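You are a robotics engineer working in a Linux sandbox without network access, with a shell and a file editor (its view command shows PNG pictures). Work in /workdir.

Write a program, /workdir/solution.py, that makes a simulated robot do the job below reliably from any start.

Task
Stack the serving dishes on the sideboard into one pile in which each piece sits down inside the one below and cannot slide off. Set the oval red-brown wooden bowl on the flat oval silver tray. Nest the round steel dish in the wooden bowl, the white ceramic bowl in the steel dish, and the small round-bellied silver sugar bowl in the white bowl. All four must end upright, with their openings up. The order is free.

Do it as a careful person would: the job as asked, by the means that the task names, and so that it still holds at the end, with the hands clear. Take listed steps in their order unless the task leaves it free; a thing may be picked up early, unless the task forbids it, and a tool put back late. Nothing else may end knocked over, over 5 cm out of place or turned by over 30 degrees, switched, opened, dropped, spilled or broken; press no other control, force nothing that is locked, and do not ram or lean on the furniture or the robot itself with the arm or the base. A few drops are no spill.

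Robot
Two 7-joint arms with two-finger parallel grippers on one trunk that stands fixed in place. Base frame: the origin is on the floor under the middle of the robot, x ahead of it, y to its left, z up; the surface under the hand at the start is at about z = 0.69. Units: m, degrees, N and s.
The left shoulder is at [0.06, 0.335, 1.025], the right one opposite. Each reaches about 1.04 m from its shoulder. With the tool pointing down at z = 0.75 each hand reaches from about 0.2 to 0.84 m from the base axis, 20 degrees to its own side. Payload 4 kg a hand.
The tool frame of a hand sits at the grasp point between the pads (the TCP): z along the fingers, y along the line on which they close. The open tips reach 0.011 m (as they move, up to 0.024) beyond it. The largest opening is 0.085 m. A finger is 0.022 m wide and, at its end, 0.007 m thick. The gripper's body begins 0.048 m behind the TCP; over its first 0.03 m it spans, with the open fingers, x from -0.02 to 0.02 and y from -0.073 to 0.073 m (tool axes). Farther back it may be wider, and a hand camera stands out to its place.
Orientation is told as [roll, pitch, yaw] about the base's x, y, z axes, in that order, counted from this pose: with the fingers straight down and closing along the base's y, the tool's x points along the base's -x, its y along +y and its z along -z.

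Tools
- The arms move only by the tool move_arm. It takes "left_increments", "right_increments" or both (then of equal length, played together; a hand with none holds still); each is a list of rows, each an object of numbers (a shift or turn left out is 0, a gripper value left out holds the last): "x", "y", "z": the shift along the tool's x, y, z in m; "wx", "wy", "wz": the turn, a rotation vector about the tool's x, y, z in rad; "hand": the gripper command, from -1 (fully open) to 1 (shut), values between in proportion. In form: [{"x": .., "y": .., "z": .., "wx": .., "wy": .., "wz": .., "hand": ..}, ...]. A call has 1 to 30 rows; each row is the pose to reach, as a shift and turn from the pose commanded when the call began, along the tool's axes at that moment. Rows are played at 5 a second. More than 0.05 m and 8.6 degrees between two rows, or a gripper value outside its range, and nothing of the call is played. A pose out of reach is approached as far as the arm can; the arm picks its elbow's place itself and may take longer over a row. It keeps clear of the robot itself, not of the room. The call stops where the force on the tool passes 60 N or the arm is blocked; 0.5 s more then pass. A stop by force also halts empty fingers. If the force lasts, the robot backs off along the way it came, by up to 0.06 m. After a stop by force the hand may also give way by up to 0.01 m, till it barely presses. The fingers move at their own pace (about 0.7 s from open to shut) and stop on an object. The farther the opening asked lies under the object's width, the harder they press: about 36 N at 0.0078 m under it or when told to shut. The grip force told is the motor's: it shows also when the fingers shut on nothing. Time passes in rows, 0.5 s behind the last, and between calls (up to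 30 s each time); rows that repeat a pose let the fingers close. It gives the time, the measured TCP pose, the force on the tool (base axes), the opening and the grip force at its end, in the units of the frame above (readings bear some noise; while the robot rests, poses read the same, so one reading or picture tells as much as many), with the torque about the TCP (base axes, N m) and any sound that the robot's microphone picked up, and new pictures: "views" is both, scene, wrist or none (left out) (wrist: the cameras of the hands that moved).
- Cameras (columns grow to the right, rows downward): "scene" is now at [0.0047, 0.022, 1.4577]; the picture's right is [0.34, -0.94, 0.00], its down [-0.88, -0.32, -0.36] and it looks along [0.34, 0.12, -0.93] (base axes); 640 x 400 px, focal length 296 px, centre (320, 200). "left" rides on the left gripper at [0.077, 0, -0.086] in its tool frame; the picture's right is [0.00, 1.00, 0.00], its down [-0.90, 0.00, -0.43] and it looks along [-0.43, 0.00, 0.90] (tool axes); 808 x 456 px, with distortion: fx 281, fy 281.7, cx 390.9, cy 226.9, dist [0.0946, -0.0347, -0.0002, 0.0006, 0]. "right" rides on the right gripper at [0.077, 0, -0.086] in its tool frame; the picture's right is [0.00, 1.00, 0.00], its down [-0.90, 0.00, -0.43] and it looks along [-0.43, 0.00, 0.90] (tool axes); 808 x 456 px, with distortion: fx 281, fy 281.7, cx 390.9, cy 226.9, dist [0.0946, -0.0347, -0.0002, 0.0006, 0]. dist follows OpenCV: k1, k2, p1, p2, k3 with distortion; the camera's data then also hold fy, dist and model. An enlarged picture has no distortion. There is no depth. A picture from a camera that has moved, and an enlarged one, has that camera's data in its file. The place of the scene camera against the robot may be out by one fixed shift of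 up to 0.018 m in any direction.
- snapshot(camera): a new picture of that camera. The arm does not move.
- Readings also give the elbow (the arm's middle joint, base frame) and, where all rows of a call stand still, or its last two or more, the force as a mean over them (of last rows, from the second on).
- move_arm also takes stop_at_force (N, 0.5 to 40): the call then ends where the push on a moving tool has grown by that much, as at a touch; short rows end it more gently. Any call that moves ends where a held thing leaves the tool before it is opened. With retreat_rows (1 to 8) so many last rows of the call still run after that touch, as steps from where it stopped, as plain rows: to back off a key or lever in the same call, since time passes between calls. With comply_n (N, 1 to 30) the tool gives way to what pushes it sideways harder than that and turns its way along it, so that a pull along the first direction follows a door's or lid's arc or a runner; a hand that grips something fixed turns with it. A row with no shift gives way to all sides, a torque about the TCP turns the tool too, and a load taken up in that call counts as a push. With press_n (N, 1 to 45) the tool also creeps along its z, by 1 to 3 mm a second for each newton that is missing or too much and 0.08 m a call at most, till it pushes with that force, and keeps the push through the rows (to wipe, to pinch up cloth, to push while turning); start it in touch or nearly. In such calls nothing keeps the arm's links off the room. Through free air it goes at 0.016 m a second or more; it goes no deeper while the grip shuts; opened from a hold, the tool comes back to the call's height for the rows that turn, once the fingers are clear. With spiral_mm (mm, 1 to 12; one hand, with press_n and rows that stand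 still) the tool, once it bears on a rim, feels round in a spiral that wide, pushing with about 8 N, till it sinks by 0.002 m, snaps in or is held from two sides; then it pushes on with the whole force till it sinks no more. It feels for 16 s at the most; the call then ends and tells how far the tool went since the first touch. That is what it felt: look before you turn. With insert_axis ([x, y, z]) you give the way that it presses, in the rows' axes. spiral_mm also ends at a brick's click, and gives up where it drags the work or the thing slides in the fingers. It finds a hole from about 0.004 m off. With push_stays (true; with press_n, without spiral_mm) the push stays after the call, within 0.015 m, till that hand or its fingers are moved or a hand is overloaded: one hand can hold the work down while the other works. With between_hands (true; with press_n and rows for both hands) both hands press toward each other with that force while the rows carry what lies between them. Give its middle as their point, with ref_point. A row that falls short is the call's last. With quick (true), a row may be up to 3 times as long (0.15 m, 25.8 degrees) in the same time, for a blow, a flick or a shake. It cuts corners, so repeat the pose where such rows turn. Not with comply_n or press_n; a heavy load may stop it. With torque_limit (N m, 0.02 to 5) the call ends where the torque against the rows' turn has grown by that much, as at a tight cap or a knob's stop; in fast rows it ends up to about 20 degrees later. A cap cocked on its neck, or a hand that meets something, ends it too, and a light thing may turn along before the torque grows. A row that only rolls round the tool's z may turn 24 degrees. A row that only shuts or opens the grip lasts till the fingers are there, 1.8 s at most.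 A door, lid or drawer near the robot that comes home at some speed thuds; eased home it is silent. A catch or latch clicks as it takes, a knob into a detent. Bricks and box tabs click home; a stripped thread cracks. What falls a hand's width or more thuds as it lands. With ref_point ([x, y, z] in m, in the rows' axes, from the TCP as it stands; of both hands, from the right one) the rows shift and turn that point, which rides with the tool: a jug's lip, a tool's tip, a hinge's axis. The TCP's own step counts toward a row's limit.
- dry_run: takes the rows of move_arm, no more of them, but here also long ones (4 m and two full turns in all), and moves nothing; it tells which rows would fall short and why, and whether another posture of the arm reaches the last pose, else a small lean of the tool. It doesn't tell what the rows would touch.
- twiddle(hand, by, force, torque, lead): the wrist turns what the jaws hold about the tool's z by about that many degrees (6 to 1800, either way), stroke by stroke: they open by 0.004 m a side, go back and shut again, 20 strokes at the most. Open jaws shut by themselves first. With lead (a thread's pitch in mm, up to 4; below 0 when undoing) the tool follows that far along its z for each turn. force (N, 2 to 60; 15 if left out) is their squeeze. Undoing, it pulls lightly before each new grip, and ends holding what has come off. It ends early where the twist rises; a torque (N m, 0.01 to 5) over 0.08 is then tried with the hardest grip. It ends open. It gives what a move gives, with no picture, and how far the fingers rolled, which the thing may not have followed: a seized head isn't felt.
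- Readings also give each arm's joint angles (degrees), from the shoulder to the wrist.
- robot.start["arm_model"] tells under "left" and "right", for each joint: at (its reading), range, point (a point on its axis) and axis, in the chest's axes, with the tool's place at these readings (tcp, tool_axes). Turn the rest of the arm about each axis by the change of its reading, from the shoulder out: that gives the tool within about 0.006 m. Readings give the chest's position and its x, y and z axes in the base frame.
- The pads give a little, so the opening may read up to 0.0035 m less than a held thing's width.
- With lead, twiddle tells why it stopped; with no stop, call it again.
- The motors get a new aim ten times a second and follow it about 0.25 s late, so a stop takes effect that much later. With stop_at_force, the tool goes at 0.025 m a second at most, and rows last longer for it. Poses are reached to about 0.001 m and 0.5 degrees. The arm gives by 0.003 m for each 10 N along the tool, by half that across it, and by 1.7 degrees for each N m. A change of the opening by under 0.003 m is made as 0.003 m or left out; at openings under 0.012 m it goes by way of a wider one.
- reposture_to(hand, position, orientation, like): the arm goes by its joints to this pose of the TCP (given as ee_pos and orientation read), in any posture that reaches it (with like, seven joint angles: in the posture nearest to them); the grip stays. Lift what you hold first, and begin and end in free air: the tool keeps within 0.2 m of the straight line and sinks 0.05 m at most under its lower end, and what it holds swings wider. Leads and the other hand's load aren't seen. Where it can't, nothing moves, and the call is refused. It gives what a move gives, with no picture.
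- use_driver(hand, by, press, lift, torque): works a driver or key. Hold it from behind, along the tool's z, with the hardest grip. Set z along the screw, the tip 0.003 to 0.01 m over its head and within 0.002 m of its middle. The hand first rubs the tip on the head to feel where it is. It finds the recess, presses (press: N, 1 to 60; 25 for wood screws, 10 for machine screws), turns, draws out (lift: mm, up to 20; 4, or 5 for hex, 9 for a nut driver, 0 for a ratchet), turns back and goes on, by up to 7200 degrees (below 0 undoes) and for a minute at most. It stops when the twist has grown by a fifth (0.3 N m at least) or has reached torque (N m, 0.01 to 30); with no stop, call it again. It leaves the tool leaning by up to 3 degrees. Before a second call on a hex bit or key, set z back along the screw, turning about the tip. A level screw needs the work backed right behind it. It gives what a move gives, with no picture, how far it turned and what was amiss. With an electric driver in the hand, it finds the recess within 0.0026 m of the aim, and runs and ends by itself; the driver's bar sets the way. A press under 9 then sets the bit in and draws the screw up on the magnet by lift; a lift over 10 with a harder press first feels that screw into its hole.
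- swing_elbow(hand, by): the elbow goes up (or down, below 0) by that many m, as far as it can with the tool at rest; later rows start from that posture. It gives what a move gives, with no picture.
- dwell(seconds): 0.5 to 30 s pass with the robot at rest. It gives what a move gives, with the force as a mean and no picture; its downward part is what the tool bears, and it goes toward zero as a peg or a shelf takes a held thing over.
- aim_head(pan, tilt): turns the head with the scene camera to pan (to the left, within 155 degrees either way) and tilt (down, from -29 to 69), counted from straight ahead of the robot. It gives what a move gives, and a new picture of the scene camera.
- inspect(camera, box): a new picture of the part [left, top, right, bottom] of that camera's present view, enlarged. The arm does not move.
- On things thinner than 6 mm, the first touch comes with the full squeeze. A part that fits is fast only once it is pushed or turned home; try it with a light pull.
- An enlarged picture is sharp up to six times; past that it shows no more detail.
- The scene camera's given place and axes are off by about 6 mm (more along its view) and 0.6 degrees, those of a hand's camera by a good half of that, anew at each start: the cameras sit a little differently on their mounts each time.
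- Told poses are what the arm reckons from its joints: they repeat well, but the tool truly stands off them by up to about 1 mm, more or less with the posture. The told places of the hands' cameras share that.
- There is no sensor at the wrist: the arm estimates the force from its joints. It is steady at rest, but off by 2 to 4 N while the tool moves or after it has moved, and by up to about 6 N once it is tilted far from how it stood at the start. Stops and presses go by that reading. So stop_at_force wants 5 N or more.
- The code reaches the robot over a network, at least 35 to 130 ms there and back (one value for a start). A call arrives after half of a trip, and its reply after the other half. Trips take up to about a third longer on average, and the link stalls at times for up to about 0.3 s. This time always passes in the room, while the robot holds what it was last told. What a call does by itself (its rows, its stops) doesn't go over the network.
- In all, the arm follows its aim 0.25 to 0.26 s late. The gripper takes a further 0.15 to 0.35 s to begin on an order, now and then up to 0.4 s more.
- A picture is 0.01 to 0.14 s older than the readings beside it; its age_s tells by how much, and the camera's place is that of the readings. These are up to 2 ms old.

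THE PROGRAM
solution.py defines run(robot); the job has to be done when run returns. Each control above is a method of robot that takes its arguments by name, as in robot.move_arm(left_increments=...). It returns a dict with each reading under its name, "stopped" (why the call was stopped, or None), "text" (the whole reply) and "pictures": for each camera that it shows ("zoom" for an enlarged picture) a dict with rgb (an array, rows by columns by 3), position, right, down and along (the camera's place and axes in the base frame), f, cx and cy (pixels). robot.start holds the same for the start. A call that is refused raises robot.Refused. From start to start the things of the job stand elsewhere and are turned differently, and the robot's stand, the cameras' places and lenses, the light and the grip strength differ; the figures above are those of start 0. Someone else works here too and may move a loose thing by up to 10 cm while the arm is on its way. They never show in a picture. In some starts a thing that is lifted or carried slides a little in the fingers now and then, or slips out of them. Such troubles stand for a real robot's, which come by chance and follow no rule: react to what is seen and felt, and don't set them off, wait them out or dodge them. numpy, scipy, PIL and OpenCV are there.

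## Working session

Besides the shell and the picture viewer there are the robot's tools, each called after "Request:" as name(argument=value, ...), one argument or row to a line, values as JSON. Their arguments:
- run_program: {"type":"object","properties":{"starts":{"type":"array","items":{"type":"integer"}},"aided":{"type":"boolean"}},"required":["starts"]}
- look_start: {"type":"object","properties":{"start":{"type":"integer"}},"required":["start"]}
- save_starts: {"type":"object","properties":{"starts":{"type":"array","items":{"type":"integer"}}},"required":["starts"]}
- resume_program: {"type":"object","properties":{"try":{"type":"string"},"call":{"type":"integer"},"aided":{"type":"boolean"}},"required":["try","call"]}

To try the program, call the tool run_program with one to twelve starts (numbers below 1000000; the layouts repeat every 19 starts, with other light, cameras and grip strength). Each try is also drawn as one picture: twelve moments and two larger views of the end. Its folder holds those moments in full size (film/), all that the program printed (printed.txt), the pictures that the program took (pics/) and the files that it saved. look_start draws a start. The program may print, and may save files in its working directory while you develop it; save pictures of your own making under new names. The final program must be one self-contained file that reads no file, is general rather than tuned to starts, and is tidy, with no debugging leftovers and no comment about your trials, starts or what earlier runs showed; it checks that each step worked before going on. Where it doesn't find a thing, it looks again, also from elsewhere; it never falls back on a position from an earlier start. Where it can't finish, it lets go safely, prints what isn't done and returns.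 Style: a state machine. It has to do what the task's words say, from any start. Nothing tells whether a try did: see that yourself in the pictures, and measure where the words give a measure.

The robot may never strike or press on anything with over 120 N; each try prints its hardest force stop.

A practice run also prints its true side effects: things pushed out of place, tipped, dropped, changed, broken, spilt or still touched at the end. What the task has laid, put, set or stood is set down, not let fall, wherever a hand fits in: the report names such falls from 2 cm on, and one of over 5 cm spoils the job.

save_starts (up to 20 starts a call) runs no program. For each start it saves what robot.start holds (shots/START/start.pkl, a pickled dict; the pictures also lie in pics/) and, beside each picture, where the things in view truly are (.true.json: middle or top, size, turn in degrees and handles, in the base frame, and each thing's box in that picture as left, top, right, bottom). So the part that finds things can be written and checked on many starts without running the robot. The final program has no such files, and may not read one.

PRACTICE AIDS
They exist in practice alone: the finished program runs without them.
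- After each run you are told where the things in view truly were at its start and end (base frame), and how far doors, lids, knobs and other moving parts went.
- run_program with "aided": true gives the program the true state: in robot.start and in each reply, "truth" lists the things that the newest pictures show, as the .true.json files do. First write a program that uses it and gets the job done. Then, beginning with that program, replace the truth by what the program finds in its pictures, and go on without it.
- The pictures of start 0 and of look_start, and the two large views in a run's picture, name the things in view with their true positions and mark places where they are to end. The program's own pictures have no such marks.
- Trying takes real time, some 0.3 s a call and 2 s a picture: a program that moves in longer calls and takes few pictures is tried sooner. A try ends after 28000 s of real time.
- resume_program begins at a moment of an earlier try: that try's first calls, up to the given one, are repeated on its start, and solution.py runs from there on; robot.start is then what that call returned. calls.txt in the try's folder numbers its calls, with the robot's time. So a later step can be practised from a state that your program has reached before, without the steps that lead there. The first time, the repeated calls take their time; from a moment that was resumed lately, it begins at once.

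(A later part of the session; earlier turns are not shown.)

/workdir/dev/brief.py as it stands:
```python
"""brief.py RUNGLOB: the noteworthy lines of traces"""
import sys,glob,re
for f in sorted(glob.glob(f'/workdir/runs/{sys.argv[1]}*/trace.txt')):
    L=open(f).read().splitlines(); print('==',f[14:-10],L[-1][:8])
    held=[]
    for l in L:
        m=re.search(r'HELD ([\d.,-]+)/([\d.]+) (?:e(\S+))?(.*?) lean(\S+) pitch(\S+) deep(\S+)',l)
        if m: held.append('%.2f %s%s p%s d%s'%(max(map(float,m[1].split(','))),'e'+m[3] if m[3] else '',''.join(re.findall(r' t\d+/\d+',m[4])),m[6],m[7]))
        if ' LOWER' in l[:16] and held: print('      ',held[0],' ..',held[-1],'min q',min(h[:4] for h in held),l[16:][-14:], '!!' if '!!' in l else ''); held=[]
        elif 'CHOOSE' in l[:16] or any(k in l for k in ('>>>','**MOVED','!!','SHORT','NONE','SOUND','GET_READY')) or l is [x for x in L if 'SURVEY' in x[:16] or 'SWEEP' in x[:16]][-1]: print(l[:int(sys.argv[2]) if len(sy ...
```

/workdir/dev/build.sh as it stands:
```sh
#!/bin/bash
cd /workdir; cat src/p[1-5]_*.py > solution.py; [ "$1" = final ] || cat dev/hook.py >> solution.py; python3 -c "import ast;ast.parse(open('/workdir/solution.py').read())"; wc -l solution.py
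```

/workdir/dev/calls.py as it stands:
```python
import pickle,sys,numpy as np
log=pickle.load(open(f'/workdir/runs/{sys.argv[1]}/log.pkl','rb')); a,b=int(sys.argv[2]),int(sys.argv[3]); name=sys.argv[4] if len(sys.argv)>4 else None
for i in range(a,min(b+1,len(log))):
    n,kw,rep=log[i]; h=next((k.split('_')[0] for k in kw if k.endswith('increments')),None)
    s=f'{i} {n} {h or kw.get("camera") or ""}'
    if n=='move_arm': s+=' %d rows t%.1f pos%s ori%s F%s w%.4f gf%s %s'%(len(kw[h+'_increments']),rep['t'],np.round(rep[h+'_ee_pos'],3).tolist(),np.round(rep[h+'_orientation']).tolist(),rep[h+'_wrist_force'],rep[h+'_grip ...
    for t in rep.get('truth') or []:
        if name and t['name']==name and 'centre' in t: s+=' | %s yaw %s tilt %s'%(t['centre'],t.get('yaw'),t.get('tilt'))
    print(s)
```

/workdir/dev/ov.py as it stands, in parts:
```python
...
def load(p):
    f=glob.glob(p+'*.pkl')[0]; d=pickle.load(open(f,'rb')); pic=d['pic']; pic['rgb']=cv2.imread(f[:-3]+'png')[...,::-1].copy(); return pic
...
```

```bash
cd /workdir; dev/build.sh; tail -11 runs/017_start49/trace.txt | cut -c1-250; python dev/calls.py 017_start49 152 168 'silver sugar bowl' | grep move_arm | cut -c1-250
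```

```text
1224 solution.py
143 403s SURVEY sugar 1.16/3.0 e0,1,-1 y-3 | white 1.52/3.3 e1,-2,-3 t0/1 | steel  e2,1,1 t0/1 | wood c0.93 c0.93 e1,1,0 y-4 | tray c0.94 c0.93 e1,0,1
146 412s CHOOSE left sugar->white side 111->105 yaw 201->195
151 424s REACH  1.15/0.9 e-1,-1,-1 y-3 | 1.11/0.7 e-1,0,-1 y-3
153 429s GRIP   w0.0093 Fz-5
156 434s CARRY  HELD 0.82/1.1 e1,-2,-2 t1/0 y-4 lean17 pitch-0 deep20 | white 1.36/1.1 e-1,2,-3 t0/1
158 434s CARRY  HELD 0.81,1.23,1.14,1.08/1.1 e1,0,1 t8/6 y-5 lean9 pitch-1 deep21 | white 1.37/1.4 e1,-1,-3 t0/1
160 445s LOWER  !!@159  row 29 (left hand): the force on the tool changed by as much as  | w0.0081 Fz-4
162 445s CARRY  HELD 1.17,1.18,1.18,1.08/1.3 e0,0,2 t4/2 y-4 lean5 pitch-1 deep19 | white 1.40/1.4 e0,0,-3 t0/2
163 453s LOWER  !!@163  row 25 (left hand): the force on the tool changed by as much as  | w0.0081 Fz-4
176 479s SURVEY sugar 1.02/3.4 0.54/3.1 0.51/3.2 0.47/3.4 1.03/3.4 e2,-1,-2 y-7 | white c1.09 c1.03 e1,-3,-3 | steel  e2,1,1 t0/1 | wood c0.86 c0.85 e1,1,0 y-4 | tray c0.95 c1.00 e1,0,1
176 479s CHOOSE >>> The pile is complete.
152 move_arm left 3 rows t426.9 pos[0.318, 0.478, 0.768] ori[-16.0, -0.0, -159.0] F[-1.5, 3.7, -0.7] w0.0093 gf32.8  | [0.319, 0.45, 0.729] yaw 175.0 tilt 0
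153 move_arm left 4 rows t428.6 pos[0.318, 0.478, 0.793] ori[-16.0, -0.0, -159.0] F[-0.2, 2.2, -4.7] w0.0093 gf32.7  | [0.318, 0.45, 0.753] yaw 175.0 tilt 0
156 move_arm left 16 rows t434.1 pos[0.321, 0.274, 0.889] ori[-16.0, -0.0, -165.0] F[0.5, 3.3, -3.4] w0.0084 gf32.8  | [0.317, 0.25, 0.842] yaw 169.0 tilt 6
159 move_arm left 30 rows t443.0 pos[0.322, 0.272, 0.825] ori[-9.0, -1.0, -165.0] F[1.2, 3.5, -3.1] w0.0081 gf32.2 stopped in row 29 (left hand): the force on the tool changed | [0.318, 0.246, 0.778] yaw 169.0 tilt 2
160 move_arm left 7 rows t445.2 pos[0.321, 0.273, 0.889] ori[-9.0, -1.0, -165.0] F[0.7, 2.5, -4.3] w0.0081 gf33.0  | [0.318, 0.246, 0.842] yaw 169.0 tilt 2
163 move_arm left 28 rows t453.0 pos[0.322, 0.273, 0.823] ori[-4.0, -1.0, -165.0] F[-0.2, 3.9, -3.9] w0.0081 gf32.6 stopped in row 25 (left hand): the force on the tool changed | [0.319, 0.243, 0.779] yaw 170.0 tilt 3
164 move_arm left 3 rows t454.8 pos[0.322, 0.273, 0.823] ori[-4.0, -1.0, -165.0] F[0.0, 3.5, -2.0] w0.0136 gf0.0  | [0.318, 0.243, 0.777] yaw 166.0 tilt 0
165 move_arm left 3 rows t456.6 pos[0.322, 0.273, 0.823] ori[-4.0, -1.0, -165.0] F[-0.1, 3.5, -1.9] w0.0223 gf0.0  | [0.318, 0.243, 0.777] yaw 166.0 tilt 0
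166 move_arm left 9 rows t459.2 pos[0.325, 0.267, 0.903] ori[-4.0, -1.0, -164.0] F[2.0, 3.5, -1.5] w0.0223 gf0.1  | [0.318, 0.243, 0.777] yaw 166.0 tilt 0
```

Request:
run_program(
  starts=[39,41,42,43,44,45,46,48],
  aided=true,
)

```text
start 39: the program ran to its end; ended at 344 s after 158 calls; force stops 0; side effects: none; picture: runs/018_start39/film.png
truly, at the start (base frame, m): wooden bowl middle [0.394, -0.149, 0.719], turned -98.0 degrees; silver tray middle [0.381, 0.176, 0.695], turned -92.0 degrees; steel parts dish middle [0.384, -0.452, 0.711], turned 4.0 degrees; wooden bowl top [0.394, -0.149, 0.698], turned -98.0 degrees; water bowl middle [0.591, -0.52, 0.719], turned -52.0 degrees; parts dish top [0.384, -0.452, 0.704], turned 4.0 degrees; silver sugar bowl middle [0.313, 0.469, 0.729], turned 76.0 degrees; water bowl top [0.591, -0.52, 0.695], turned -52.0 degrees; top left small parts cabinet drawer middle [0.559, -0.675, 0.938], slid to 0.0 (shut 0.0, open 0.125); sealed napkin carton middle [0.538, 0.085, 0.764], turned -87.0 degrees; moth sticker middle [0.315, -0.005, 0.691], its own corners [[0.31, 0.041, 0.69], [0.27, -0.017, 0.69], [0.319, -0.051, 0.69], [0.359, 0.006, 0.69]], 100% lying open; second left small parts cabinet drawer middle [0.559, -0.675, 0.865], slid to 0.0 (shut 0.0, open 0.125); napkin stand middle [0.538, 0.09, 0.767], turned -87.0 degrees; candle lantern middle [0.6, -0.147, 0.792], turned -86.0 degrees; pillar candle middle [0.6, -0.147, 0.751], turned -90.0 degrees; top second small parts cabinet drawer middle [0.559, -0.772, 0.938], slid to 0.0 (shut 0.0, open 0.125)
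truly, at the end (base frame, m): wooden bowl middle [0.384, 0.176, 0.722], turned -89.0 degrees; silver tray middle [0.381, 0.176, 0.695], turned -92.0 degrees; steel parts dish middle [0.384, 0.174, 0.738], turned 2.0 degrees; wooden bowl top [0.384, 0.176, 0.701], turned -89.0 degrees; water bowl middle [0.384, 0.174, 0.761], turned 104.0 degrees; parts dish top [0.384, 0.174, 0.731], turned 2.0 degrees; silver sugar bowl middle [0.382, 0.18, 0.775], turned 79.0 degrees; water bowl top [0.384, 0.174, 0.736], turned 104.0 degrees; loudspeaker middle [0.549, 0.364, 0.825], turned -93.0 degrees; speaker volume knob middle [0.455, 0.399, 0.736], turned to 0.0 degrees (shut 0.0, open 270.0); pepper shaker middle [0.552, -0.331, 0.734], turned -90.0 degrees; salt shaker middle [0.564, -0.281, 0.734], turned -90.0 degrees
truly, parts that move: top left small parts cabinet drawer slides from 0 (shut) to 125 (open) mm: 0 at the start, 0 to 0 on the way, 0 at the end; second left small parts cabinet drawer slides from 0 (shut) to 125 (open) mm: 0 at the start, 0 to 0 on the way, 0 at the end; top second small parts cabinet drawer slides from 0 (shut) to 125 (open) mm: 0 at the start, 0 to 0 on the way, 0 at the end; third left small parts cabinet drawer slides from 0 (shut) to 125 (open) mm: 0 at the start, 0 to 0 on the way, 0 at the end; speaker volume knob turns from 0 (shut) to 270 (open) degrees: 0 at the start, 0 to 0 on the way, 0 at the end; second second small parts cabinet drawer slides from 0 (shut) to 125 (open) mm: 0 at the start, 0 to 0 on the way, 0 at the end; top third small parts cabinet drawer slides from 0 (shut) to 125 (open) mm: 0 at the start, 0 to 0 on the way, 0 at the end; top sideboard drawer slides from 0 (shut) to 300 (open) mm: 0 at the start, 0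 to 0 on the way, 0 at the end
The pile is complete.

start 41: the program ran to its end; ended at 353 s after 166 calls; force stops 0; side effects: none; picture: runs/018_start41/film.png
truly, at the start (base frame, m): wooden bowl middle [0.394, -0.199, 0.719], turned -98.0 degrees; silver tray middle [0.381, 0.126, 0.695], turned -92.0 degrees; steel parts dish middle [0.342, -0.552, 0.711], turned -145.0 degrees; wooden bowl top [0.394, -0.199, 0.698], turned -98.0 degrees; water bowl middle [0.561, -0.587, 0.719], turned 104.0 degrees; parts dish top [0.342, -0.552, 0.704], turned -145.0 degrees; silver sugar bowl middle [0.36, 0.429, 0.729], turned 35.0 degrees; water bowl top [0.561, -0.587, 0.695], turned 104.0 degrees; top left small parts cabinet drawer middle [0.559, -0.725, 0.938], slid to 0.0 (shut 0.0, open 0.125); second left small parts cabinet drawer middle [0.559, -0.725, 0.865], slid to 0.0 (shut 0.0, open 0.125); third left small parts cabinet drawer middle [0.559, -0.725, 0.792], slid to 0.0 (shut 0.0, open 0.125); top second small parts cabinet drawer middle [0.559, -0.822, 0.938], slid to 0.0 (shut 0.0, open 0.125); second second small parts cabinet drawer middle [0.559, -0.822, 0.865], slid to 0.0 (shut 0.0, open 0.125); bottom left small parts cabinet drawer middle [0.559, -0.725, 0.719], slid to 0.0 (shut 0.0, open 0.125); pepper shaker middle [0.552, -0.381, 0.734], turned -90.0 degrees; third second small parts cabinet drawer middle [0.559, -0.822, 0.792], slid to 0.0 (shut 0.0, open 0.125)
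truly, at the end (base frame, m): wooden bowl middle [0.382, 0.126, 0.722], turned -94.0 degrees; silver tray middle [0.381, 0.126, 0.695], turned -92.0 degrees; steel parts dish middle [0.382, 0.124, 0.737], turned -151.0 degrees; water bowl middle [0.382, 0.124, 0.763], turned 114.0 degrees; parts dish top [0.382, 0.124, 0.73], turned -151.0 degrees; silver sugar bowl middle [0.387, 0.13, 0.777], turned 31.0 degrees; water bowl top [0.382, 0.124, 0.739], turned 114.0 degrees; loudspeaker middle [0.549, 0.314, 0.825], turned -93.0 degrees; speaker volume knob middle [0.455, 0.349, 0.736], turned to 0.0 degrees (shut 0.0, open 270.0); pepper shaker middle [0.552, -0.381, 0.734], turned -90.0 degrees; salt shaker middle [0.564, -0.331, 0.734], turned -90.0 degrees
truly, parts that move: top left small parts cabinet drawer slides from 0 (shut) to 125 (open) mm: 0 at the start, 0 to 0 on the way, 0 at the end; second left small parts cabinet drawer slides from 0 (shut) to 125 (open) mm: 0 at the start, 0 to 0 on the way, 0 at the end; third left small parts cabinet drawer slides from 0 (shut) to 125 (open) mm: 0 at the start, 0 to 0 on the way, 0 at the end; top second small parts cabinet drawer slides from 0 (shut) to 125 (open) mm: 0 at the start, 0 to 0 on the way, 0 at the end; second second small parts cabinet drawer slides from 0 (shut) to 125 (open) mm: 0 at the start, 0 to 0 on the way, 0 at the end; bottom left small parts cabinet drawer slides from 0 (shut) to 125 (open) mm: 0 at the start, 0 to 0 on the way, 0 at the end; third second small parts cabinet drawer slides from 0 (shut) to 125 (open) mm: 0 at the start, 0 to 0 on the way, 0 at the end; speaker volume knob turns from 0 (shut) to 270 (open) degrees: 0 at the start, 0 to 0 on the way, 0 at the end
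The sugar bowl isn't where it was.
The pile is complete.

start 42: the program ran to its end; ended at 442 s after 206 calls; force stops 1, the hardest at 60 N; side effects: none; picture: runs/018_start42/film.png
truly, at the start (base frame, m): wooden bowl middle [0.394, -0.149, 0.719], turned -98.0 degrees; silver tray middle [0.381, 0.176, 0.695], turned -92.0 degrees; steel parts dish middle [0.375, -0.395, 0.711], turned 179.0 degrees; wooden bowl top [0.394, -0.149, 0.698], turned -98.0 degrees; water bowl middle [0.597, -0.481, 0.719], turned -22.0 degrees; parts dish top [0.375, -0.395, 0.704], turned 179.0 degrees; silver sugar bowl middle [0.325, 0.393, 0.729], turned 176.0 degrees; water bowl top [0.597, -0.481, 0.695], turned -22.0 degrees; top left small parts cabinet drawer middle [0.559, -0.675, 0.938], slid to 0.0 (shut 0.0, open 0.125); second left small parts cabinet drawer middle [0.559, -0.675, 0.865], slid to 0.0 (shut 0.0, open 0.125); top second small parts cabinet drawer middle [0.559, -0.772, 0.938], slid to 0.0 (shut 0.0, open 0.125); sealed napkin carton middle [0.538, 0.085, 0.764], turned -87.0 degrees; second second small parts cabinet drawer middle [0.559, -0.772, 0.865], slid to 0.0 (shut 0.0, open 0.125); third left small parts cabinet drawer middle [0.559, -0.675, 0.792], slid to 0.0 (shut 0.0, open 0.125); moth sticker middle [0.315, -0.005, 0.691], its own corners [[0.31, 0.041, 0.69], [0.27, -0.017, 0.69], [0.319, -0.051, 0.69], [0.359, 0.006, 0.69]], 100% lying open; napkin stand middle [0.538, 0.09, 0.767], turned -87.0 degrees
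truly, at the end (base frame, m): wooden bowl middle [0.384, 0.18, 0.722], turned -87.0 degrees; silver tray middle [0.381, 0.176, 0.695], turned -92.0 degrees; steel parts dish middle [0.383, 0.185, 0.738], turned -176.0 degrees; wooden bowl top [0.384, 0.18, 0.701], turned -87.0 degrees; water bowl middle [0.384, 0.183, 0.765], turned 42.0 degrees; parts dish top [0.383, 0.185, 0.731], turned -176.0 degrees; silver sugar bowl middle [0.379, 0.182, 0.779], turned 165.0 degrees; water bowl top [0.384, 0.183, 0.74], turned 42.0 degrees; loudspeaker middle [0.549, 0.364, 0.825], turned -93.0 degrees; speaker volume knob middle [0.455, 0.399, 0.736], turned to 0.0 degrees (shut 0.0, open 270.0); pepper shaker middle [0.552, -0.331, 0.734], turned -90.0 degrees; salt shaker middle [0.564, -0.281, 0.734], turned -90.0 degrees
truly, parts that move: top left small parts cabinet drawer slides from 0 (shut) to 125 (open) mm: 0 at the start, 0 to 0 on the way, 0 at the end; second left small parts cabinet drawer slides from 0 (shut) to 125 (open) mm: 0 at the start, 0 to 0 on the way, 0 at the end; top second small parts cabinet drawer slides from 0 (shut) to 125 (open) mm: 0 at the start, 0 to 0 on the way, 0 at the end; second second small parts cabinet drawer slides from 0 (shut) to 125 (open) mm: 0 at the start, 0 to 0 on the way, 0 at the end; third left small parts cabinet drawer slides from 0 (shut) to 125 (open) mm: 0 at the start, 0 to 0 on the way, 0 at the end; top third small parts cabinet drawer slides from 0 (shut) to 125 (open) mm: 0 at the start, 0 to 0 on the way, 0 at the end; third second small parts cabinet drawer slides from 0 (shut) to 125 (open) mm: 0 at the start, 0 to 0 on the way, 0 at the end; speaker volume knob turns from 0 (shut) to 270 (open) degrees: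 0 at the start, 0 to 0 on the way, 0 at the end
The steel dish isn't between the fingers.
The steel dish slipped out.
The pile is complete.

start 43: the program ran to its end; ended at 367 s after 176 calls; force stops 0; side effects: none; picture: runs/018_start43/film.png
truly, at the start (base frame, m): wooden bowl middle [0.428, -0.177, 0.719], turned 90.0 degrees; silver tray middle [0.431, 0.126, 0.695], turned -92.0 degrees; steel parts dish middle [0.399, -0.48, 0.711], turned -126.0 degrees; wooden bowl top [0.428, -0.177, 0.698], turned 90.0 degrees; water bowl middle [0.61, -0.53, 0.719], turned -90.0 degrees; parts dish top [0.399, -0.48, 0.704], turned -126.0 degrees; silver sugar bowl middle [0.386, 0.374, 0.729], turned -95.0 degrees; water bowl top [0.61, -0.53, 0.695], turned -90.0 degrees; top left small parts cabinet drawer middle [0.609, -0.725, 0.938], slid to 0.0 (shut 0.0, open 0.125); second left small parts cabinet drawer middle [0.609, -0.725, 0.865], slid to 0.0 (shut 0.0, open 0.125); sealed napkin carton middle [0.587, 0.035, 0.764], turned -87.0 degrees; top second small parts cabinet drawer middle [0.609, -0.822, 0.938], slid to 0.0 (shut 0.0, open 0.125); third left small parts cabinet drawer middle [0.609, -0.725, 0.792], slid to 0.0 (shut 0.0, open 0.125); napkin stand middle [0.588, 0.04, 0.767], turned -87.0 degrees; moth sticker middle [0.365, -0.055, 0.691], its own corners [[0.36, -0.009, 0.69], [0.32, -0.067, 0.69], [0.369, -0.101, 0.69], [0.409, -0.044, 0.69]], 100% lying open; candle lantern middle [0.65, -0.197, 0.792], turned -86.0 degrees
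truly, at the end (base frame, m): wooden bowl middle [0.434, 0.121, 0.722], turned 86.0 degrees; silver tray middle [0.431, 0.126, 0.695], turned -92.0 degrees; steel parts dish middle [0.434, 0.118, 0.738], turned -131.0 degrees; water bowl middle [0.433, 0.121, 0.764], turned -14.0 degrees; parts dish top [0.434, 0.117, 0.731], turned -131.0 degrees; silver sugar bowl middle [0.435, 0.111, 0.779], turned -88.0 degrees; water bowl top [0.433, 0.12, 0.74], turned -14.0 degrees; loudspeaker middle [0.599, 0.314, 0.825], turned -93.0 degrees; speaker volume knob middle [0.505, 0.349, 0.736], turned to 0.0 degrees (shut 0.0, open 270.0)
truly, parts that move: top left small parts cabinet drawer slides from 0 (shut) to 125 (open) mm: 0 at the start, 0 to 0 on the way, 0 at the end; second left small parts cabinet drawer slides from 0 (shut) to 125 (open) mm: 0 at the start, 0 to 0 on the way, 0 at the end; top second small parts cabinet drawer slides from 0 (shut) to 125 (open) mm: 0 at the start, 0 to 0 on the way, 0 at the end; third left small parts cabinet drawer slides from 0 (shut) to 125 (open) mm: 0 at the start, 0 to 0 on the way, 0 at the end; speaker volume knob turns from 0 (shut) to 270 (open) degrees: 0 at the start, 0 to 0 on the way, 0 at the end; second second small parts cabinet drawer slides from 0 (shut) to 125 (open) mm: 0 at the start, 0 to 0 on the way, 0 at the end; top sideboard drawer slides from 0 (shut) to 300 (open) mm: 0 at the start, 0 to 0 on the way, 0 at the end; window end sideboard door turns from 0 (shut) to 100 (open) degrees: 0 at the start, 0 to 0 on the way, 0 at the end
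The sugar bowl isn't between the fingers.
The pile is complete.

start 44: the program ran to its end; ended at 342 s after 156 calls; force stops 0; side effects: none; picture: runs/018_start44/film.png
truly, at the start (base frame, m): wooden bowl middle [0.394, -0.099, 0.719], turned -98.0 degrees; silver tray middle [0.381, 0.226, 0.695], turned -92.0 degrees; steel parts dish middle [0.369, -0.598, 0.711], turned 71.0 degrees; wooden bowl top [0.394, -0.099, 0.698], turned -98.0 degrees; water bowl middle [0.589, -0.434, 0.719], turned -88.0 degrees; parts dish top [0.369, -0.598, 0.704], turned 71.0 degrees; silver sugar bowl middle [0.376, 0.455, 0.729], turned -108.0 degrees; water bowl top [0.589, -0.434, 0.695], turned -88.0 degrees; top left small parts cabinet drawer middle [0.559, -0.625, 0.938], slid to 0.0 (shut 0.0, open 0.125); second left small parts cabinet drawer middle [0.559, -0.625, 0.865], slid to 0.0 (shut 0.0, open 0.125); third left small parts cabinet drawer middle [0.559, -0.625, 0.792], slid to 0.0 (shut 0.0, open 0.125); top second small parts cabinet drawer middle [0.559, -0.722, 0.938], slid to 0.0 (shut 0.0, open 0.125); second second small parts cabinet drawer middle [0.559, -0.722, 0.865], slid to 0.0 (shut 0.0, open 0.125); bottom left small parts cabinet drawer middle [0.559, -0.625, 0.719], slid to 0.0 (shut 0.0, open 0.125); third second small parts cabinet drawer middle [0.559, -0.722, 0.792], slid to 0.0 (shut 0.0, open 0.125); sealed napkin carton middle [0.538, 0.135, 0.764], turned -87.0 degrees
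truly, at the end (base frame, m): wooden bowl middle [0.384, 0.228, 0.722], turned -90.0 degrees; silver tray middle [0.381, 0.226, 0.695], turned -92.0 degrees; steel parts dish middle [0.384, 0.228, 0.738], turned 79.0 degrees; wooden bowl top [0.384, 0.228, 0.701], turned -90.0 degrees; water bowl middle [0.385, 0.227, 0.764], turned -41.0 degrees; parts dish top [0.384, 0.228, 0.731], turned 79.0 degrees; silver sugar bowl middle [0.382, 0.22, 0.778], turned -108.0 degrees; water bowl top [0.385, 0.227, 0.74], turned -41.0 degrees; loudspeaker middle [0.549, 0.414, 0.825], turned -93.0 degrees; speaker volume knob middle [0.455, 0.449, 0.736], turned to 0.0 degrees (shut 0.0, open 270.0); sealed napkin carton middle [0.538, 0.135, 0.764], turned -87.0 degrees; pepper shaker middle [0.552, -0.28, 0.734], turned -90.0 degrees; top left small parts cabinet drawer middle [0.559, -0.625, 0.938], slid to 0.0 (shut 0.0, open 0.125); salt shaker middle [0.564, -0.231, 0.734], turned -90.0 degrees
truly, parts that move: top left small parts cabinet drawer slides from 0 (shut) to 125 (open) mm: 0 at the start, 0 to 0 on the way, 0 at the end; second left small parts cabinet drawer slides from 0 (shut) to 125 (open) mm: 0 at the start, 0 to 0 on the way, 0 at the end; third left small parts cabinet drawer slides from 0 (shut) to 125 (open) mm: 0 at the start, 0 to 0 on the way, 0 at the end; top second small parts cabinet drawer slides from 0 (shut) to 125 (open) mm: 0 at the start, 0 to 0 on the way, 0 at the end; second second small parts cabinet drawer slides from 0 (shut) to 125 (open) mm: 0 at the start, 0 to 0 on the way, 0 at the end; bottom left small parts cabinet drawer slides from 0 (shut) to 125 (open) mm: 0 at the start, 0 to 0 on the way, 0 at the end; third second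 small parts cabinet drawer slides from 0 (shut) to 125 (open) mm: 0 at the start, 0 to 0 on the way, 0 at the end; speaker volume knob turns from 0 (shut) to 270 (open) degrees: 0 at the start, 0 to 0 on the way, 0 at the end
The pile is complete.

start 45: the program ran to its end; ended at 370 s after 172 calls; force stops 0; side effects: none; picture: runs/018_start45/film.png
truly, at the start (base frame, m): wooden bowl middle [0.314, -0.202, 0.719], turned 66.0 degrees; silver tray middle [0.331, 0.176, 0.695], turned -92.0 degrees; steel parts dish middle [0.32, -0.543, 0.711], turned 34.0 degrees; wooden bowl top [0.314, -0.202, 0.698], turned 66.0 degrees; water bowl middle [0.561, -0.543, 0.719], turned 78.0 degrees; parts dish top [0.32, -0.543, 0.704], turned 34.0 degrees; silver sugar bowl middle [0.349, 0.534, 0.729], turned -77.0 degrees; water bowl top [0.561, -0.543, 0.695], turned 78.0 degrees; top left small parts cabinet drawer middle [0.509, -0.675, 0.938], slid to 0.0 (shut 0.0, open 0.125); second left small parts cabinet drawer middle [0.509, -0.675, 0.865], slid to 0.0 (shut 0.0, open 0.125); third left small parts cabinet drawer middle [0.509, -0.675, 0.792], slid to 0.0 (shut 0.0, open 0.125); sealed napkin carton middle [0.488, 0.085, 0.764], turned -87.0 degrees; top second small parts cabinet drawer middle [0.509, -0.772, 0.938], slid to 0.0 (shut 0.0, open 0.125); candle lantern middle [0.55, -0.147, 0.792], turned -86.0 degrees; pillar candle middle [0.55, -0.147, 0.751], turned -90.0 degrees; napkin stand middle [0.488, 0.09, 0.767], turned -87.0 degrees
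truly, at the end (base frame, m): wooden bowl middle [0.334, 0.179, 0.722], turned 92.0 degrees; silver tray middle [0.331, 0.176, 0.695], turned -92.0 degrees; steel parts dish middle [0.334, 0.176, 0.738], turned -101.0 degrees; wooden bowl top [0.334, 0.179, 0.701], turned 92.0 degrees; water bowl middle [0.334, 0.177, 0.765], turned 143.0 degrees; parts dish top [0.334, 0.176, 0.731], turned -101.0 degrees; silver sugar bowl middle [0.335, 0.17, 0.779], turned -68.0 degrees; water bowl top [0.334, 0.177, 0.74], turned 143.0 degrees; loudspeaker middle [0.499, 0.364, 0.825], turned -93.0 degrees; speaker volume knob middle [0.405, 0.399, 0.736], turned to 0.0 degrees (shut 0.0, open 270.0); pepper shaker middle [0.502, -0.331, 0.734], turned -90.0 degrees; salt shaker middle [0.514, -0.281, 0.734], turned -90.0 degrees; sealed napkin carton middle [0.488, 0.085, 0.764], turned -87.0 degrees; candle lantern middle [0.55, -0.147, 0.792], turned -86.0 degrees; pillar candle middle [0.55, -0.147, 0.751], turned -90.0 degrees
truly, parts that move: top left small parts cabinet drawer slides from 0 (shut) to 125 (open) mm: 0 at the start, 0 to 0 on the way, 0 at the end; second left small parts cabinet drawer slides from 0 (shut) to 125 (open) mm: 0 at the start, 0 to 0 on the way, 0 at the end; third left small parts cabinet drawer slides from 0 (shut) to 125 (open) mm: 0 at the start, 0 to 0 on the way, 0 at the end; top second small parts cabinet drawer slides from 0 (shut) to 125 (open) mm: 0 at the start, 0 to 0 on the way, 0 at the end; second second small parts cabinet drawer slides from 0 (shut) to 125 (open) mm: 0 at the start, 0 to 0 on the way, 0 at the end; bottom left small parts cabinet drawer slides from 0 (shut) to 125 (open) mm: 0 at the start, 0 to 0 on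 the way, 0 at the end; speaker volume knob turns from 0 (shut) to 270 (open) degrees: 0 at the start, 0 to 0 on the way, 0 at the end; top third small parts cabinet drawer slides from 0 (shut) to 125 (open) mm: 0 at the start, 0 to 0 on the way, 0 at the end
The steel dish isn't where it was.
The pile is complete.

start 46: the program ran to its end; ended at 385 s after 175 calls; force stops 0; side effects: none; picture: runs/018_start46/film.png
truly, at the start (base frame, m): wooden bowl middle [0.358, -0.24, 0.719], turned 112.0 degrees; silver tray middle [0.381, 0.176, 0.695], turned -92.0 degrees; steel parts dish middle [0.35, -0.629, 0.711], turned -87.0 degrees; wooden bowl top [0.358, -0.24, 0.698], turned 112.0 degrees; water bowl middle [0.553, -0.533, 0.719], turned -180.0 degrees; parts dish top [0.35, -0.629, 0.704], turned -87.0 degrees; silver sugar bowl middle [0.383, 0.457, 0.729], turned -77.0 degrees; water bowl top [0.553, -0.533, 0.695], turned -180.0 degrees; top left small parts cabinet drawer middle [0.559, -0.675, 0.938], slid to 0.0 (shut 0.0, open 0.125); second left small parts cabinet drawer middle [0.559, -0.675, 0.865], slid to 0.0 (shut 0.0, open 0.125); top second small parts cabinet drawer middle [0.559, -0.772, 0.938], slid to 0.0 (shut 0.0, open 0.125); third left small parts cabinet drawer middle [0.559, -0.675, 0.792], slid to 0.0 (shut 0.0, open 0.125); second second small parts cabinet drawer middle [0.559, -0.772, 0.865], slid to 0.0 (shut 0.0, open 0.125); candle lantern middle [0.6, -0.147, 0.792], turned -86.0 degrees; pillar candle middle [0.6, -0.147, 0.751], turned -90.0 degrees; third second small parts cabinet drawer middle [0.559, -0.772, 0.792], slid to 0.0 (shut 0.0, open 0.125)
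truly, at the end (base frame, m): wooden bowl middle [0.383, 0.175, 0.722], turned 89.0 degrees; silver tray middle [0.381, 0.176, 0.695], turned -92.0 degrees; steel parts dish middle [0.383, 0.172, 0.738], turned -54.0 degrees; wooden bowl top [0.383, 0.175, 0.701], turned 89.0 degrees; water bowl middle [0.383, 0.172, 0.761], turned -3.0 degrees; parts dish top [0.383, 0.172, 0.731], turned -54.0 degrees; silver sugar bowl middle [0.386, 0.164, 0.775], turned -70.0 degrees; water bowl top [0.384, 0.172, 0.736], turned -3.0 degrees; loudspeaker middle [0.549, 0.364, 0.825], turned -93.0 degrees; speaker volume knob middle [0.455, 0.399, 0.736], turned to 0.0 degrees (shut 0.0, open 270.0); pepper shaker middle [0.552, -0.331, 0.734], turned -90.0 degrees; salt shaker middle [0.564, -0.281, 0.734], turned -90.0 degrees
truly, parts that move: top left small parts cabinet drawer slides from 0 (shut) to 125 (open) mm: 0 at the start, 0 to 0 on the way, 0 at the end; second left small parts cabinet drawer slides from 0 (shut) to 125 (open) mm: 0 at the start, 0 to 0 on the way, 0 at the end; top second small parts cabinet drawer slides from 0 (shut) to 125 (open) mm: 0 at the start, 0 to 0 on the way, 0 at the end; third left small parts cabinet drawer slides from 0 (shut) to 125 (open) mm: 0 at the start, 0 to 0 on the way, 0 at the end; second second small parts cabinet drawer slides from 0 (shut) to 125 (open) mm: 0 at the start, 0 to 0 on the way, 0 at the end; third second small parts cabinet drawer slides from 0 (shut) to 125 (open) mm: 0 at the start, 0 to 0 on the way, 0 at the end; bottom left small parts cabinet drawer slides from 0 (shut) to 125 (open) mm: 0 at the start, 0 to 0 on the way, 0 at the end; speaker volume knob turns from 0 (shut) to 270 (open) degrees: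 0 at the start, 0 to 0 on the way, 0 at the end
The wooden bowl isn't where it was.
The pile is complete.

start 48: the program ran to its end; ended at 351 s after 161 calls; force stops 0; side effects: none; picture: runs/018_start48/film.png
truly, at the start (base frame, m): wooden bowl middle [0.394, -0.149, 0.719], turned -98.0 degrees; silver tray middle [0.381, 0.176, 0.695], turned -92.0 degrees; steel parts dish middle [0.36, -0.565, 0.711], turned -58.0 degrees; wooden bowl top [0.394, -0.149, 0.698], turned -98.0 degrees; water bowl middle [0.611, -0.493, 0.719], turned 23.0 degrees; parts dish top [0.36, -0.565, 0.704], turned -58.0 degrees; silver sugar bowl middle [0.348, 0.423, 0.729], turned 131.0 degrees; water bowl top [0.611, -0.493, 0.695], turned 23.0 degrees; top left small parts cabinet drawer middle [0.559, -0.675, 0.938], slid to 0.0 (shut 0.0, open 0.125); second left small parts cabinet drawer middle [0.559, -0.675, 0.865], slid to 0.0 (shut 0.0, open 0.125); top second small parts cabinet drawer middle [0.559, -0.772, 0.938], slid to 0.0 (shut 0.0, open 0.125); third left small parts cabinet drawer middle [0.559, -0.675, 0.792], slid to 0.0 (shut 0.0, open 0.125); second second small parts cabinet drawer middle [0.559, -0.772, 0.865], slid to 0.0 (shut 0.0, open 0.125); third second small parts cabinet drawer middle [0.559, -0.772, 0.792], slid to 0.0 (shut 0.0, open 0.125); sealed napkin carton middle [0.538, 0.085, 0.764], turned -87.0 degrees; bottom left small parts cabinet drawer middle [0.559, -0.675, 0.719], slid to 0.0 (shut 0.0, open 0.125)
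truly, at the end (base frame, m): wooden bowl middle [0.382, 0.177, 0.722], turned -90.0 degrees; silver tray middle [0.381, 0.176, 0.695], turned -92.0 degrees; steel parts dish middle [0.383, 0.175, 0.736], turned -38.0 degrees; water bowl middle [0.383, 0.174, 0.762], turned 79.0 degrees; parts dish top [0.383, 0.175, 0.729], turned -38.0 degrees; silver sugar bowl middle [0.377, 0.177, 0.776], turned 133.0 degrees; water bowl top [0.382, 0.174, 0.738], turned 79.0 degrees; loudspeaker middle [0.549, 0.364, 0.825], turned -93.0 degrees; speaker volume knob middle [0.455, 0.399, 0.736], turned to 0.0 degrees (shut 0.0, open 270.0); pepper shaker middle [0.552, -0.331, 0.734], turned -90.0 degrees; salt shaker middle [0.564, -0.281, 0.734], turned -90.0 degrees
truly, parts that move: top left small parts cabinet drawer slides from 0 (shut) to 125 (open) mm: 0 at the start, 0 to 0 on the way, 0 at the end; second left small parts cabinet drawer slides from 0 (shut) to 125 (open) mm: 0 at the start, 0 to 0 on the way, 0 at the end; top second small parts cabinet drawer slides from 0 (shut) to 125 (open) mm: 0 at the start, 0 to 0 on the way, 0 at the end; third left small parts cabinet drawer slides from 0 (shut) to 125 (open) mm: 0 at the start, 0 to 0 on the way, 0 at the end; second second small parts cabinet drawer slides from 0 (shut) to 125 (open) mm: 0 at the start, 0 to 0 on the way, 0 at the end; third second small parts cabinet drawer slides from 0 (shut) to 125 (open) mm: 0 at the start, 0 to 0 on the way, 0 at the end; bottom left small parts cabinet drawer slides from 0 (shut) to 125 (open) mm: 0 at the start, 0 to 0 on the way, 0 at the end; speaker volume knob turns from 0 (shut) to 270 (open) degrees: 0 at the start, 0 to 0 on the way, 0 at the end
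The pile is complete.
```

```bash
cd /workdir; sed -n 10,38p runs/018_start42/trace.txt | cut -c1-330; python dev/brief.py 018_start4[1356] 210 | grep -E ">>>|==" | grep -v complete
```

```text
 59 158s CHOOSE left steel->wood side 90->92 yaw -0->2
 64 170s REACH  1.54/0.9 e1,1,0 | 0.09/0.8 e-71,-21,0 | **MOVED@63 steel parts dish [0.375, -0.395, 0.711]->[0.456, -0.37, 0.711] yaw 179.0->174.0 tilt 0 | >>> The steel dish isn't between the fingers.
 75 192s SURVEY sugar 1.13/1.0 e1,1,-1 y4 | white 1.56/1.5 e1,0,0 | steel -0.03/3.3 1.38/3.2 1.38/3.2 1.37/3.2 0.20/1.5 e0,2,0 | wood 1.35/1.8 e0,-2,0 y0 | tray c1.28 c1.28 e1,1,1
 79 205s CHOOSE right steel->wood side -90->-102 yaw -180->-192
 84 214s REACH  1.26/0.9 e-1,1,0 | 1.23/0.8 e-1,1,0
 86 217s GRIP   w0.0040 Fz-3
 89 220s CARRY  HELD 1.16/1.5 e1,3,-1 t3/3 lean-21 pitch0 deep21 | wood c0.21 1.39/1.0 e0,3,0 y0 | !!@89  row 7 (right hand): the held thing left the tool; the commanded 
 92 224s CARRY  HELD 0.33,1.01,1.34,1.34/1.4 e1,1,0 t21/20 lean-41 pitch-5 deep3 | wood 1.04/1.4 1.11/1.4 0.64/1.4 0.68/1.3 e0,3,0 y0 | !!@92  row 8 (right hand): the held thing left the tool; the commanded 
 92 224s CARRY  >>> The steel dish slipped out.
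105 246s SURVEY !!@97  row 5 (right hand): the force on the tool passed its limit at 60 | sugar 0.81/3.0 0.82/3.0 0.60/4.0 0.27/3.0 0.31/4.0 e1,1,-1 y4 | white 1.48/1.4 e0,0,0 | steel 0.56/3.4 1.39/3.4 0.71/3.4 1.38/3.4 0.20/3.4 e0,1,0 | wood 1.27/3.6 e-1,2,0 y1 | tray c1.10 c1.10 e1,1,1
108 258s CHOOSE left steel->wood side 90->94 yaw -0->4
113 270s REACH  1.49/0.9 e1,2,0 | 1.44/0.8 e0,2,0
115 273s GRIP   w0.0027 Fz-3
118 279s CARRY  HELD 1.52/1.5 e1,-1,0 t2/1 lean-20 pitch-0 deep22 | wood c0.32 1.33/0.2 1.45/0.2 1.31/0.2 1.00/0.2 e-1,2,0 y1
121 284s CARRY  HELD 1.32,1.32,1.31,1.13/1.5 e1,-1,0 t0/1 lean-20 pitch0 deep22 | wood c0.40 0.64/0.2 0.68/0.6 0.71/0.4 0.61/0.2 e-1,2,0 y1
124 287s CARRY  HELD 1.27,1.28,1.27,1.07/1.5 e1,-1,-1 t0/1 lean-20 pitch0 deep22 | wood 1.50/0.7 e-1,1,0 y-0
126 287s CARRY  HELD 1.10,1.12,1.11,1.00/1.1 e2,-3,-1 t0/1 lean-21 pitch0 deep21 | wood 1.08/1.0 1.11/1.0 0.67/1.0 0.61/0.9 e-1,2,0 y1
127 294s LOWER  w0.0027 Fz-1
140 318s SURVEY sugar 1.27/1.8 e0,1,-1 y1 | white 1.37/1.7 e0,0,0 | steel 1.44/3.5 e0,0,-1 t0/2 | wood c0.83 c0.83 e0,1,0 y1 | tray c1.17 c1.12 e1,1,1
143 327s CHOOSE right white->steel side -150->-86 yaw -60->4
148 337s REACH  1.52/0.9 e0,-1,0 | 1.38/0.8 e1,-1,0
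150 340s GRIP   w0.0056 Fz-3
153 345s CARRY  HELD 1.03/1.1 e1,-1,1 lean-14 pitch-0 deep25 | steel 1.63/1.0 e0,1,-1 t0/2
156 350s CARRY  HELD 1.69,1.71,1.68,1.26/1.4 e1,0,0 lean-14 pitch-0 deep24 | steel 1.63/1.0 e0,1,-1 t0/2
159 356s CARRY  HELD 1.47,1.65,1.64,1.63/1.4 e3,1,0 t2/0 lean-12 pitch0 deep17 | steel 1.63/1.0 e-1,1,-1 t0/2
162 360s CARRY  HELD 1.60,1.61,1.61,1.60/1.5 e2,1,-1 t1/2 lean-13 pitch0 deep17 | steel 1.53/1.5 e0,1,-1 t0/2
164 360s CARRY  HELD 1.55,1.56,1.57,1.56/1.5 e1,2,-1 t0/1 lean-14 pitch0 deep18 | steel 1.34/0.8 e1,1,-1 t0/2
165 365s LOWER  w0.0056 Fz3
178 390s SURVEY sugar 1.14/3.0 e0,-1,-1 y-2 | white 1.48/3.6 e0,-1,-5 t0/1 | steel  e1,-1,0 t0/4 | wood c0.92 c0.91 e0,1,0 y1 | tray c1.12 c1.12 e1,1,1
== 018_start41 166 353s
131 286s REACH  -0.07/0.8 e-27,83,-1 y3 | **MOVED@130 silver sugar bowl [0.36, 0.429, 0.729]->[0.377, 0.357, 0.729] yaw 35.0->36.0 tilt 0 | >>> The sugar bowl isn't where it was.
== 018_start43 176 367s
== 018_start45 172 370s
 62 161s REACH  0.17/0.9 e0,61,0 | **MOVED@61 steel parts dish [0.32, -0.543, 0.711]->[0.312, -0.606, 0.711] yaw 34.0->32.0 tilt 0 | >>> The steel dish isn't where it was.
== 018_start46 175 385s
```

```bash
cd /workdir; python dev/calls.py 018_start42 86 104 'steel parts dish' | cut -c1-290; python3 - <<'E'
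import pickle
log=pickle.load(open('/workdir/runs/018_start42/log.pkl','rb'))
for i in range(92,100):
    n,kw,r=log[i]; print(i,n,r.get('right_joint angles'),r.get('right_elbow'),r.get('left_ee_pos'),r.get('left_elbow'))
print(log[97][2]['text'][:900])
E
```

```text
86 move_arm right 4 rows t217.1 pos[0.456, -0.442, 0.758] ori[-18.0, 0.0, 180.0] F[0.8, 0.7, -2.9] w0.0040 gf23.2  | [0.454, -0.371, 0.733] yaw 176.0 tilt 3
87 snapshot right | [0.454, -0.371, 0.733] yaw 176.0 tilt 3
88 snapshot left | [0.454, -0.371, 0.733] yaw 176.0 tilt 3
89 move_arm right 18 rows t219.8 pos[0.438, -0.425, 0.788] ori[-21.0, 0.0, 180.0] F[1.5, -2.5, 2.3] w0.0036 gf22.2 stopped in row 7 (right hand): the held thing left the tool; | [0.441, -0.356, 0.724] yaw 177.0 tilt 20
90 snapshot right | [0.441, -0.356, 0.724] yaw 177.0 tilt 20
91 snapshot left | [0.44, -0.355, 0.724] yaw 177.0 tilt 20
92 move_arm right 21 rows t224.2 pos[0.433, -0.442, 0.801] ori[-42.0, -5.0, 180.0] F[-0.5, 2.9, -0.3] w0.0000 gf21.1 stopped in row 8 (right hand): the held thing left the tool; | [0.443, -0.371, 0.711] yaw 180.0 tilt 0
93 move_arm right 3 rows t225.9 pos[0.433, -0.442, 0.801] ori[-42.0, -5.0, 180.0] F[-1.1, 2.9, 0.0] w0.0220 gf0.1  | [0.443, -0.371, 0.711] yaw 180.0 tilt 0
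94 move_arm right 9 rows t228.3 pos[0.433, -0.484, 0.856] ori[-42.0, -6.0, -178.0] F[-3.3, 20.4, -9.2] w0.0220 gf0.1  | [0.443, -0.371, 0.711] yaw 180.0 tilt 0
95 snapshot right | [0.443, -0.371, 0.711] yaw 180.0 tilt 0
96 snapshot left | [0.443, -0.371, 0.711] yaw 180.0 tilt 0
97 move_arm right 19 rows t230.2 pos[0.435, -0.484, 0.894] ori[-41.0, -5.0, -179.0] F[0.4, 0.0, 1.0] w0.0220 gf0.2 stopped in row 5 (right hand): the force on the tool passed  | [0.443, -0.371, 0.711] yaw 180.0 tilt 0
98 reposture_to  | [0.443, -0.371, 0.711] yaw 180.0 tilt 0
99 move_arm right 12 rows t235.8 pos[0.31, -0.3, 1.09] ori[-0.0, 20.0, 180.0] F[1.9, 1.8, 0.7] w0.0220 gf0.1  | [0.443, -0.371, 0.711] yaw 180.0 tilt 0
100 move_arm right 3 rows t238.0 pos[0.31, -0.3, 1.09] ori[-0.0, 20.0, 180.0] F[1.8, 1.8, 0.7] w0.0853 gf0.0  | [0.443, -0.371, 0.711] yaw 180.0 tilt 0
101 move_arm left 11 rows t240.8 pos[0.42, 0.3, 1.1] ori[0.0, -0.0, 127.0] F[1.3, -2.0, 0.7] w0.0853 gf0.0  | [0.443, -0.371, 0.711] yaw 180.0 tilt 0
102 reposture_to  | [0.443, -0.371, 0.711] yaw 180.0 tilt 0
103 move_arm left 12 rows t245.8 pos[0.309, 0.299, 1.089] ori[0.0, 20.0, -180.0] F[1.4, -0.9, 1.8] w0.0853 gf0.1  | [0.443, -0.371, 0.711] yaw 180.0 tilt 0
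104 snapshot left | [0.443, -0.371, 0.711] yaw 180.0 tilt 0
92 move_arm [-68.2, 64.9, -52.5, 93.5, 13.2, 63.1, 16.5] [0.1931, -0.6851, 1.208] [0.3098, 0.4056, 1.0696] [-0.0699, 0.595, 1.325]
93 move_arm [-68.2, 64.9, -52.5, 93.5, 13.2, 63.1, 16.5] [0.1931, -0.6851, 1.208] [0.3098, 0.4058, 1.0696] [-0.07, 0.5941, 1.326]
94 move_arm [-69.3, 61.8, -53.8, 84.4, 11.0, 76.7, 18.9] [0.183, -0.677, 1.228] [0.3099, 0.4061, 1.0695] [-0.07, 0.5941, 1.326]
95 snapshot None None None None
96 snapshot None None None None
97 move_arm [-69.9, 57.8, -55.5, 83.9, 9.1, 79.3, 17.8] [0.1739, -0.6639, 1.2539] [0.3099, 0.4057, 1.0696] [-0.07, 0.5941, 1.326]
98 reposture_to [-50.1, 19.4, -75.0, 88.0, 18.7, 87.0, 28.2] [0.1381, -0.4391, 1.4238] [0.3097, 0.4058, 1.0696] [-0.07, 0.5941, 1.326]
99 move_arm [-72.2, -37.6, -31.9, 118.1, -33.0, 80.4, 44.5] [-0.025, -0.0851, 1.356] [0.3098, 0.4058, 1.0696] [-0.07, 0.5941, 1.326]
t: 230.2
left_ee_pos: [0.3099, 0.4057, 1.0696]
left_orientation: [12.0, 17.9, -180.0]
left_wrist_force: [0.7, -1.6, 0.5]
left_moment: [0.35, 0.02, 0.1]
left_grip_width: 0.0853
left_grip_force: 0.0
left_joint angles: [-113.1, 45.0, -129.1, 116.0, 28.8, 74.3, -20.1]
left_elbow: [-0.07, 0.5941, 1.326]
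right_ee_pos: [0.435, -0.4843, 0.894]
right_orientation: [-41.1, -5.1, -178.8]
right_wrist_force: [0.4, 0.0, 1.0]
right_moment: [0.01, -0.02, 0.02]
right_grip_width: 0.022
right_grip_force: 0.2
right_joint angles: [-69.9, 57.8, -55.5, 83.9, 9.1, 79.3, 17.8]
right_elbow: [0.1739, -0.6639, 1.2539]
right joints allow a turn about the tool's z of: [260.0, -200.0]
the right wrist leant on something, up to 4 N
chest position: [0.0, 0.0001, 1.0247]
chest axes: [[1.0, 0.0, 0.0], [0.0, 1.0, 0.0], [0.0, 0.0, 1.0]]
head pan, tilt: [-7.2, 53.6]
stops so far: 1, the hardest at 60 N
stopped in row 5 (right 
```

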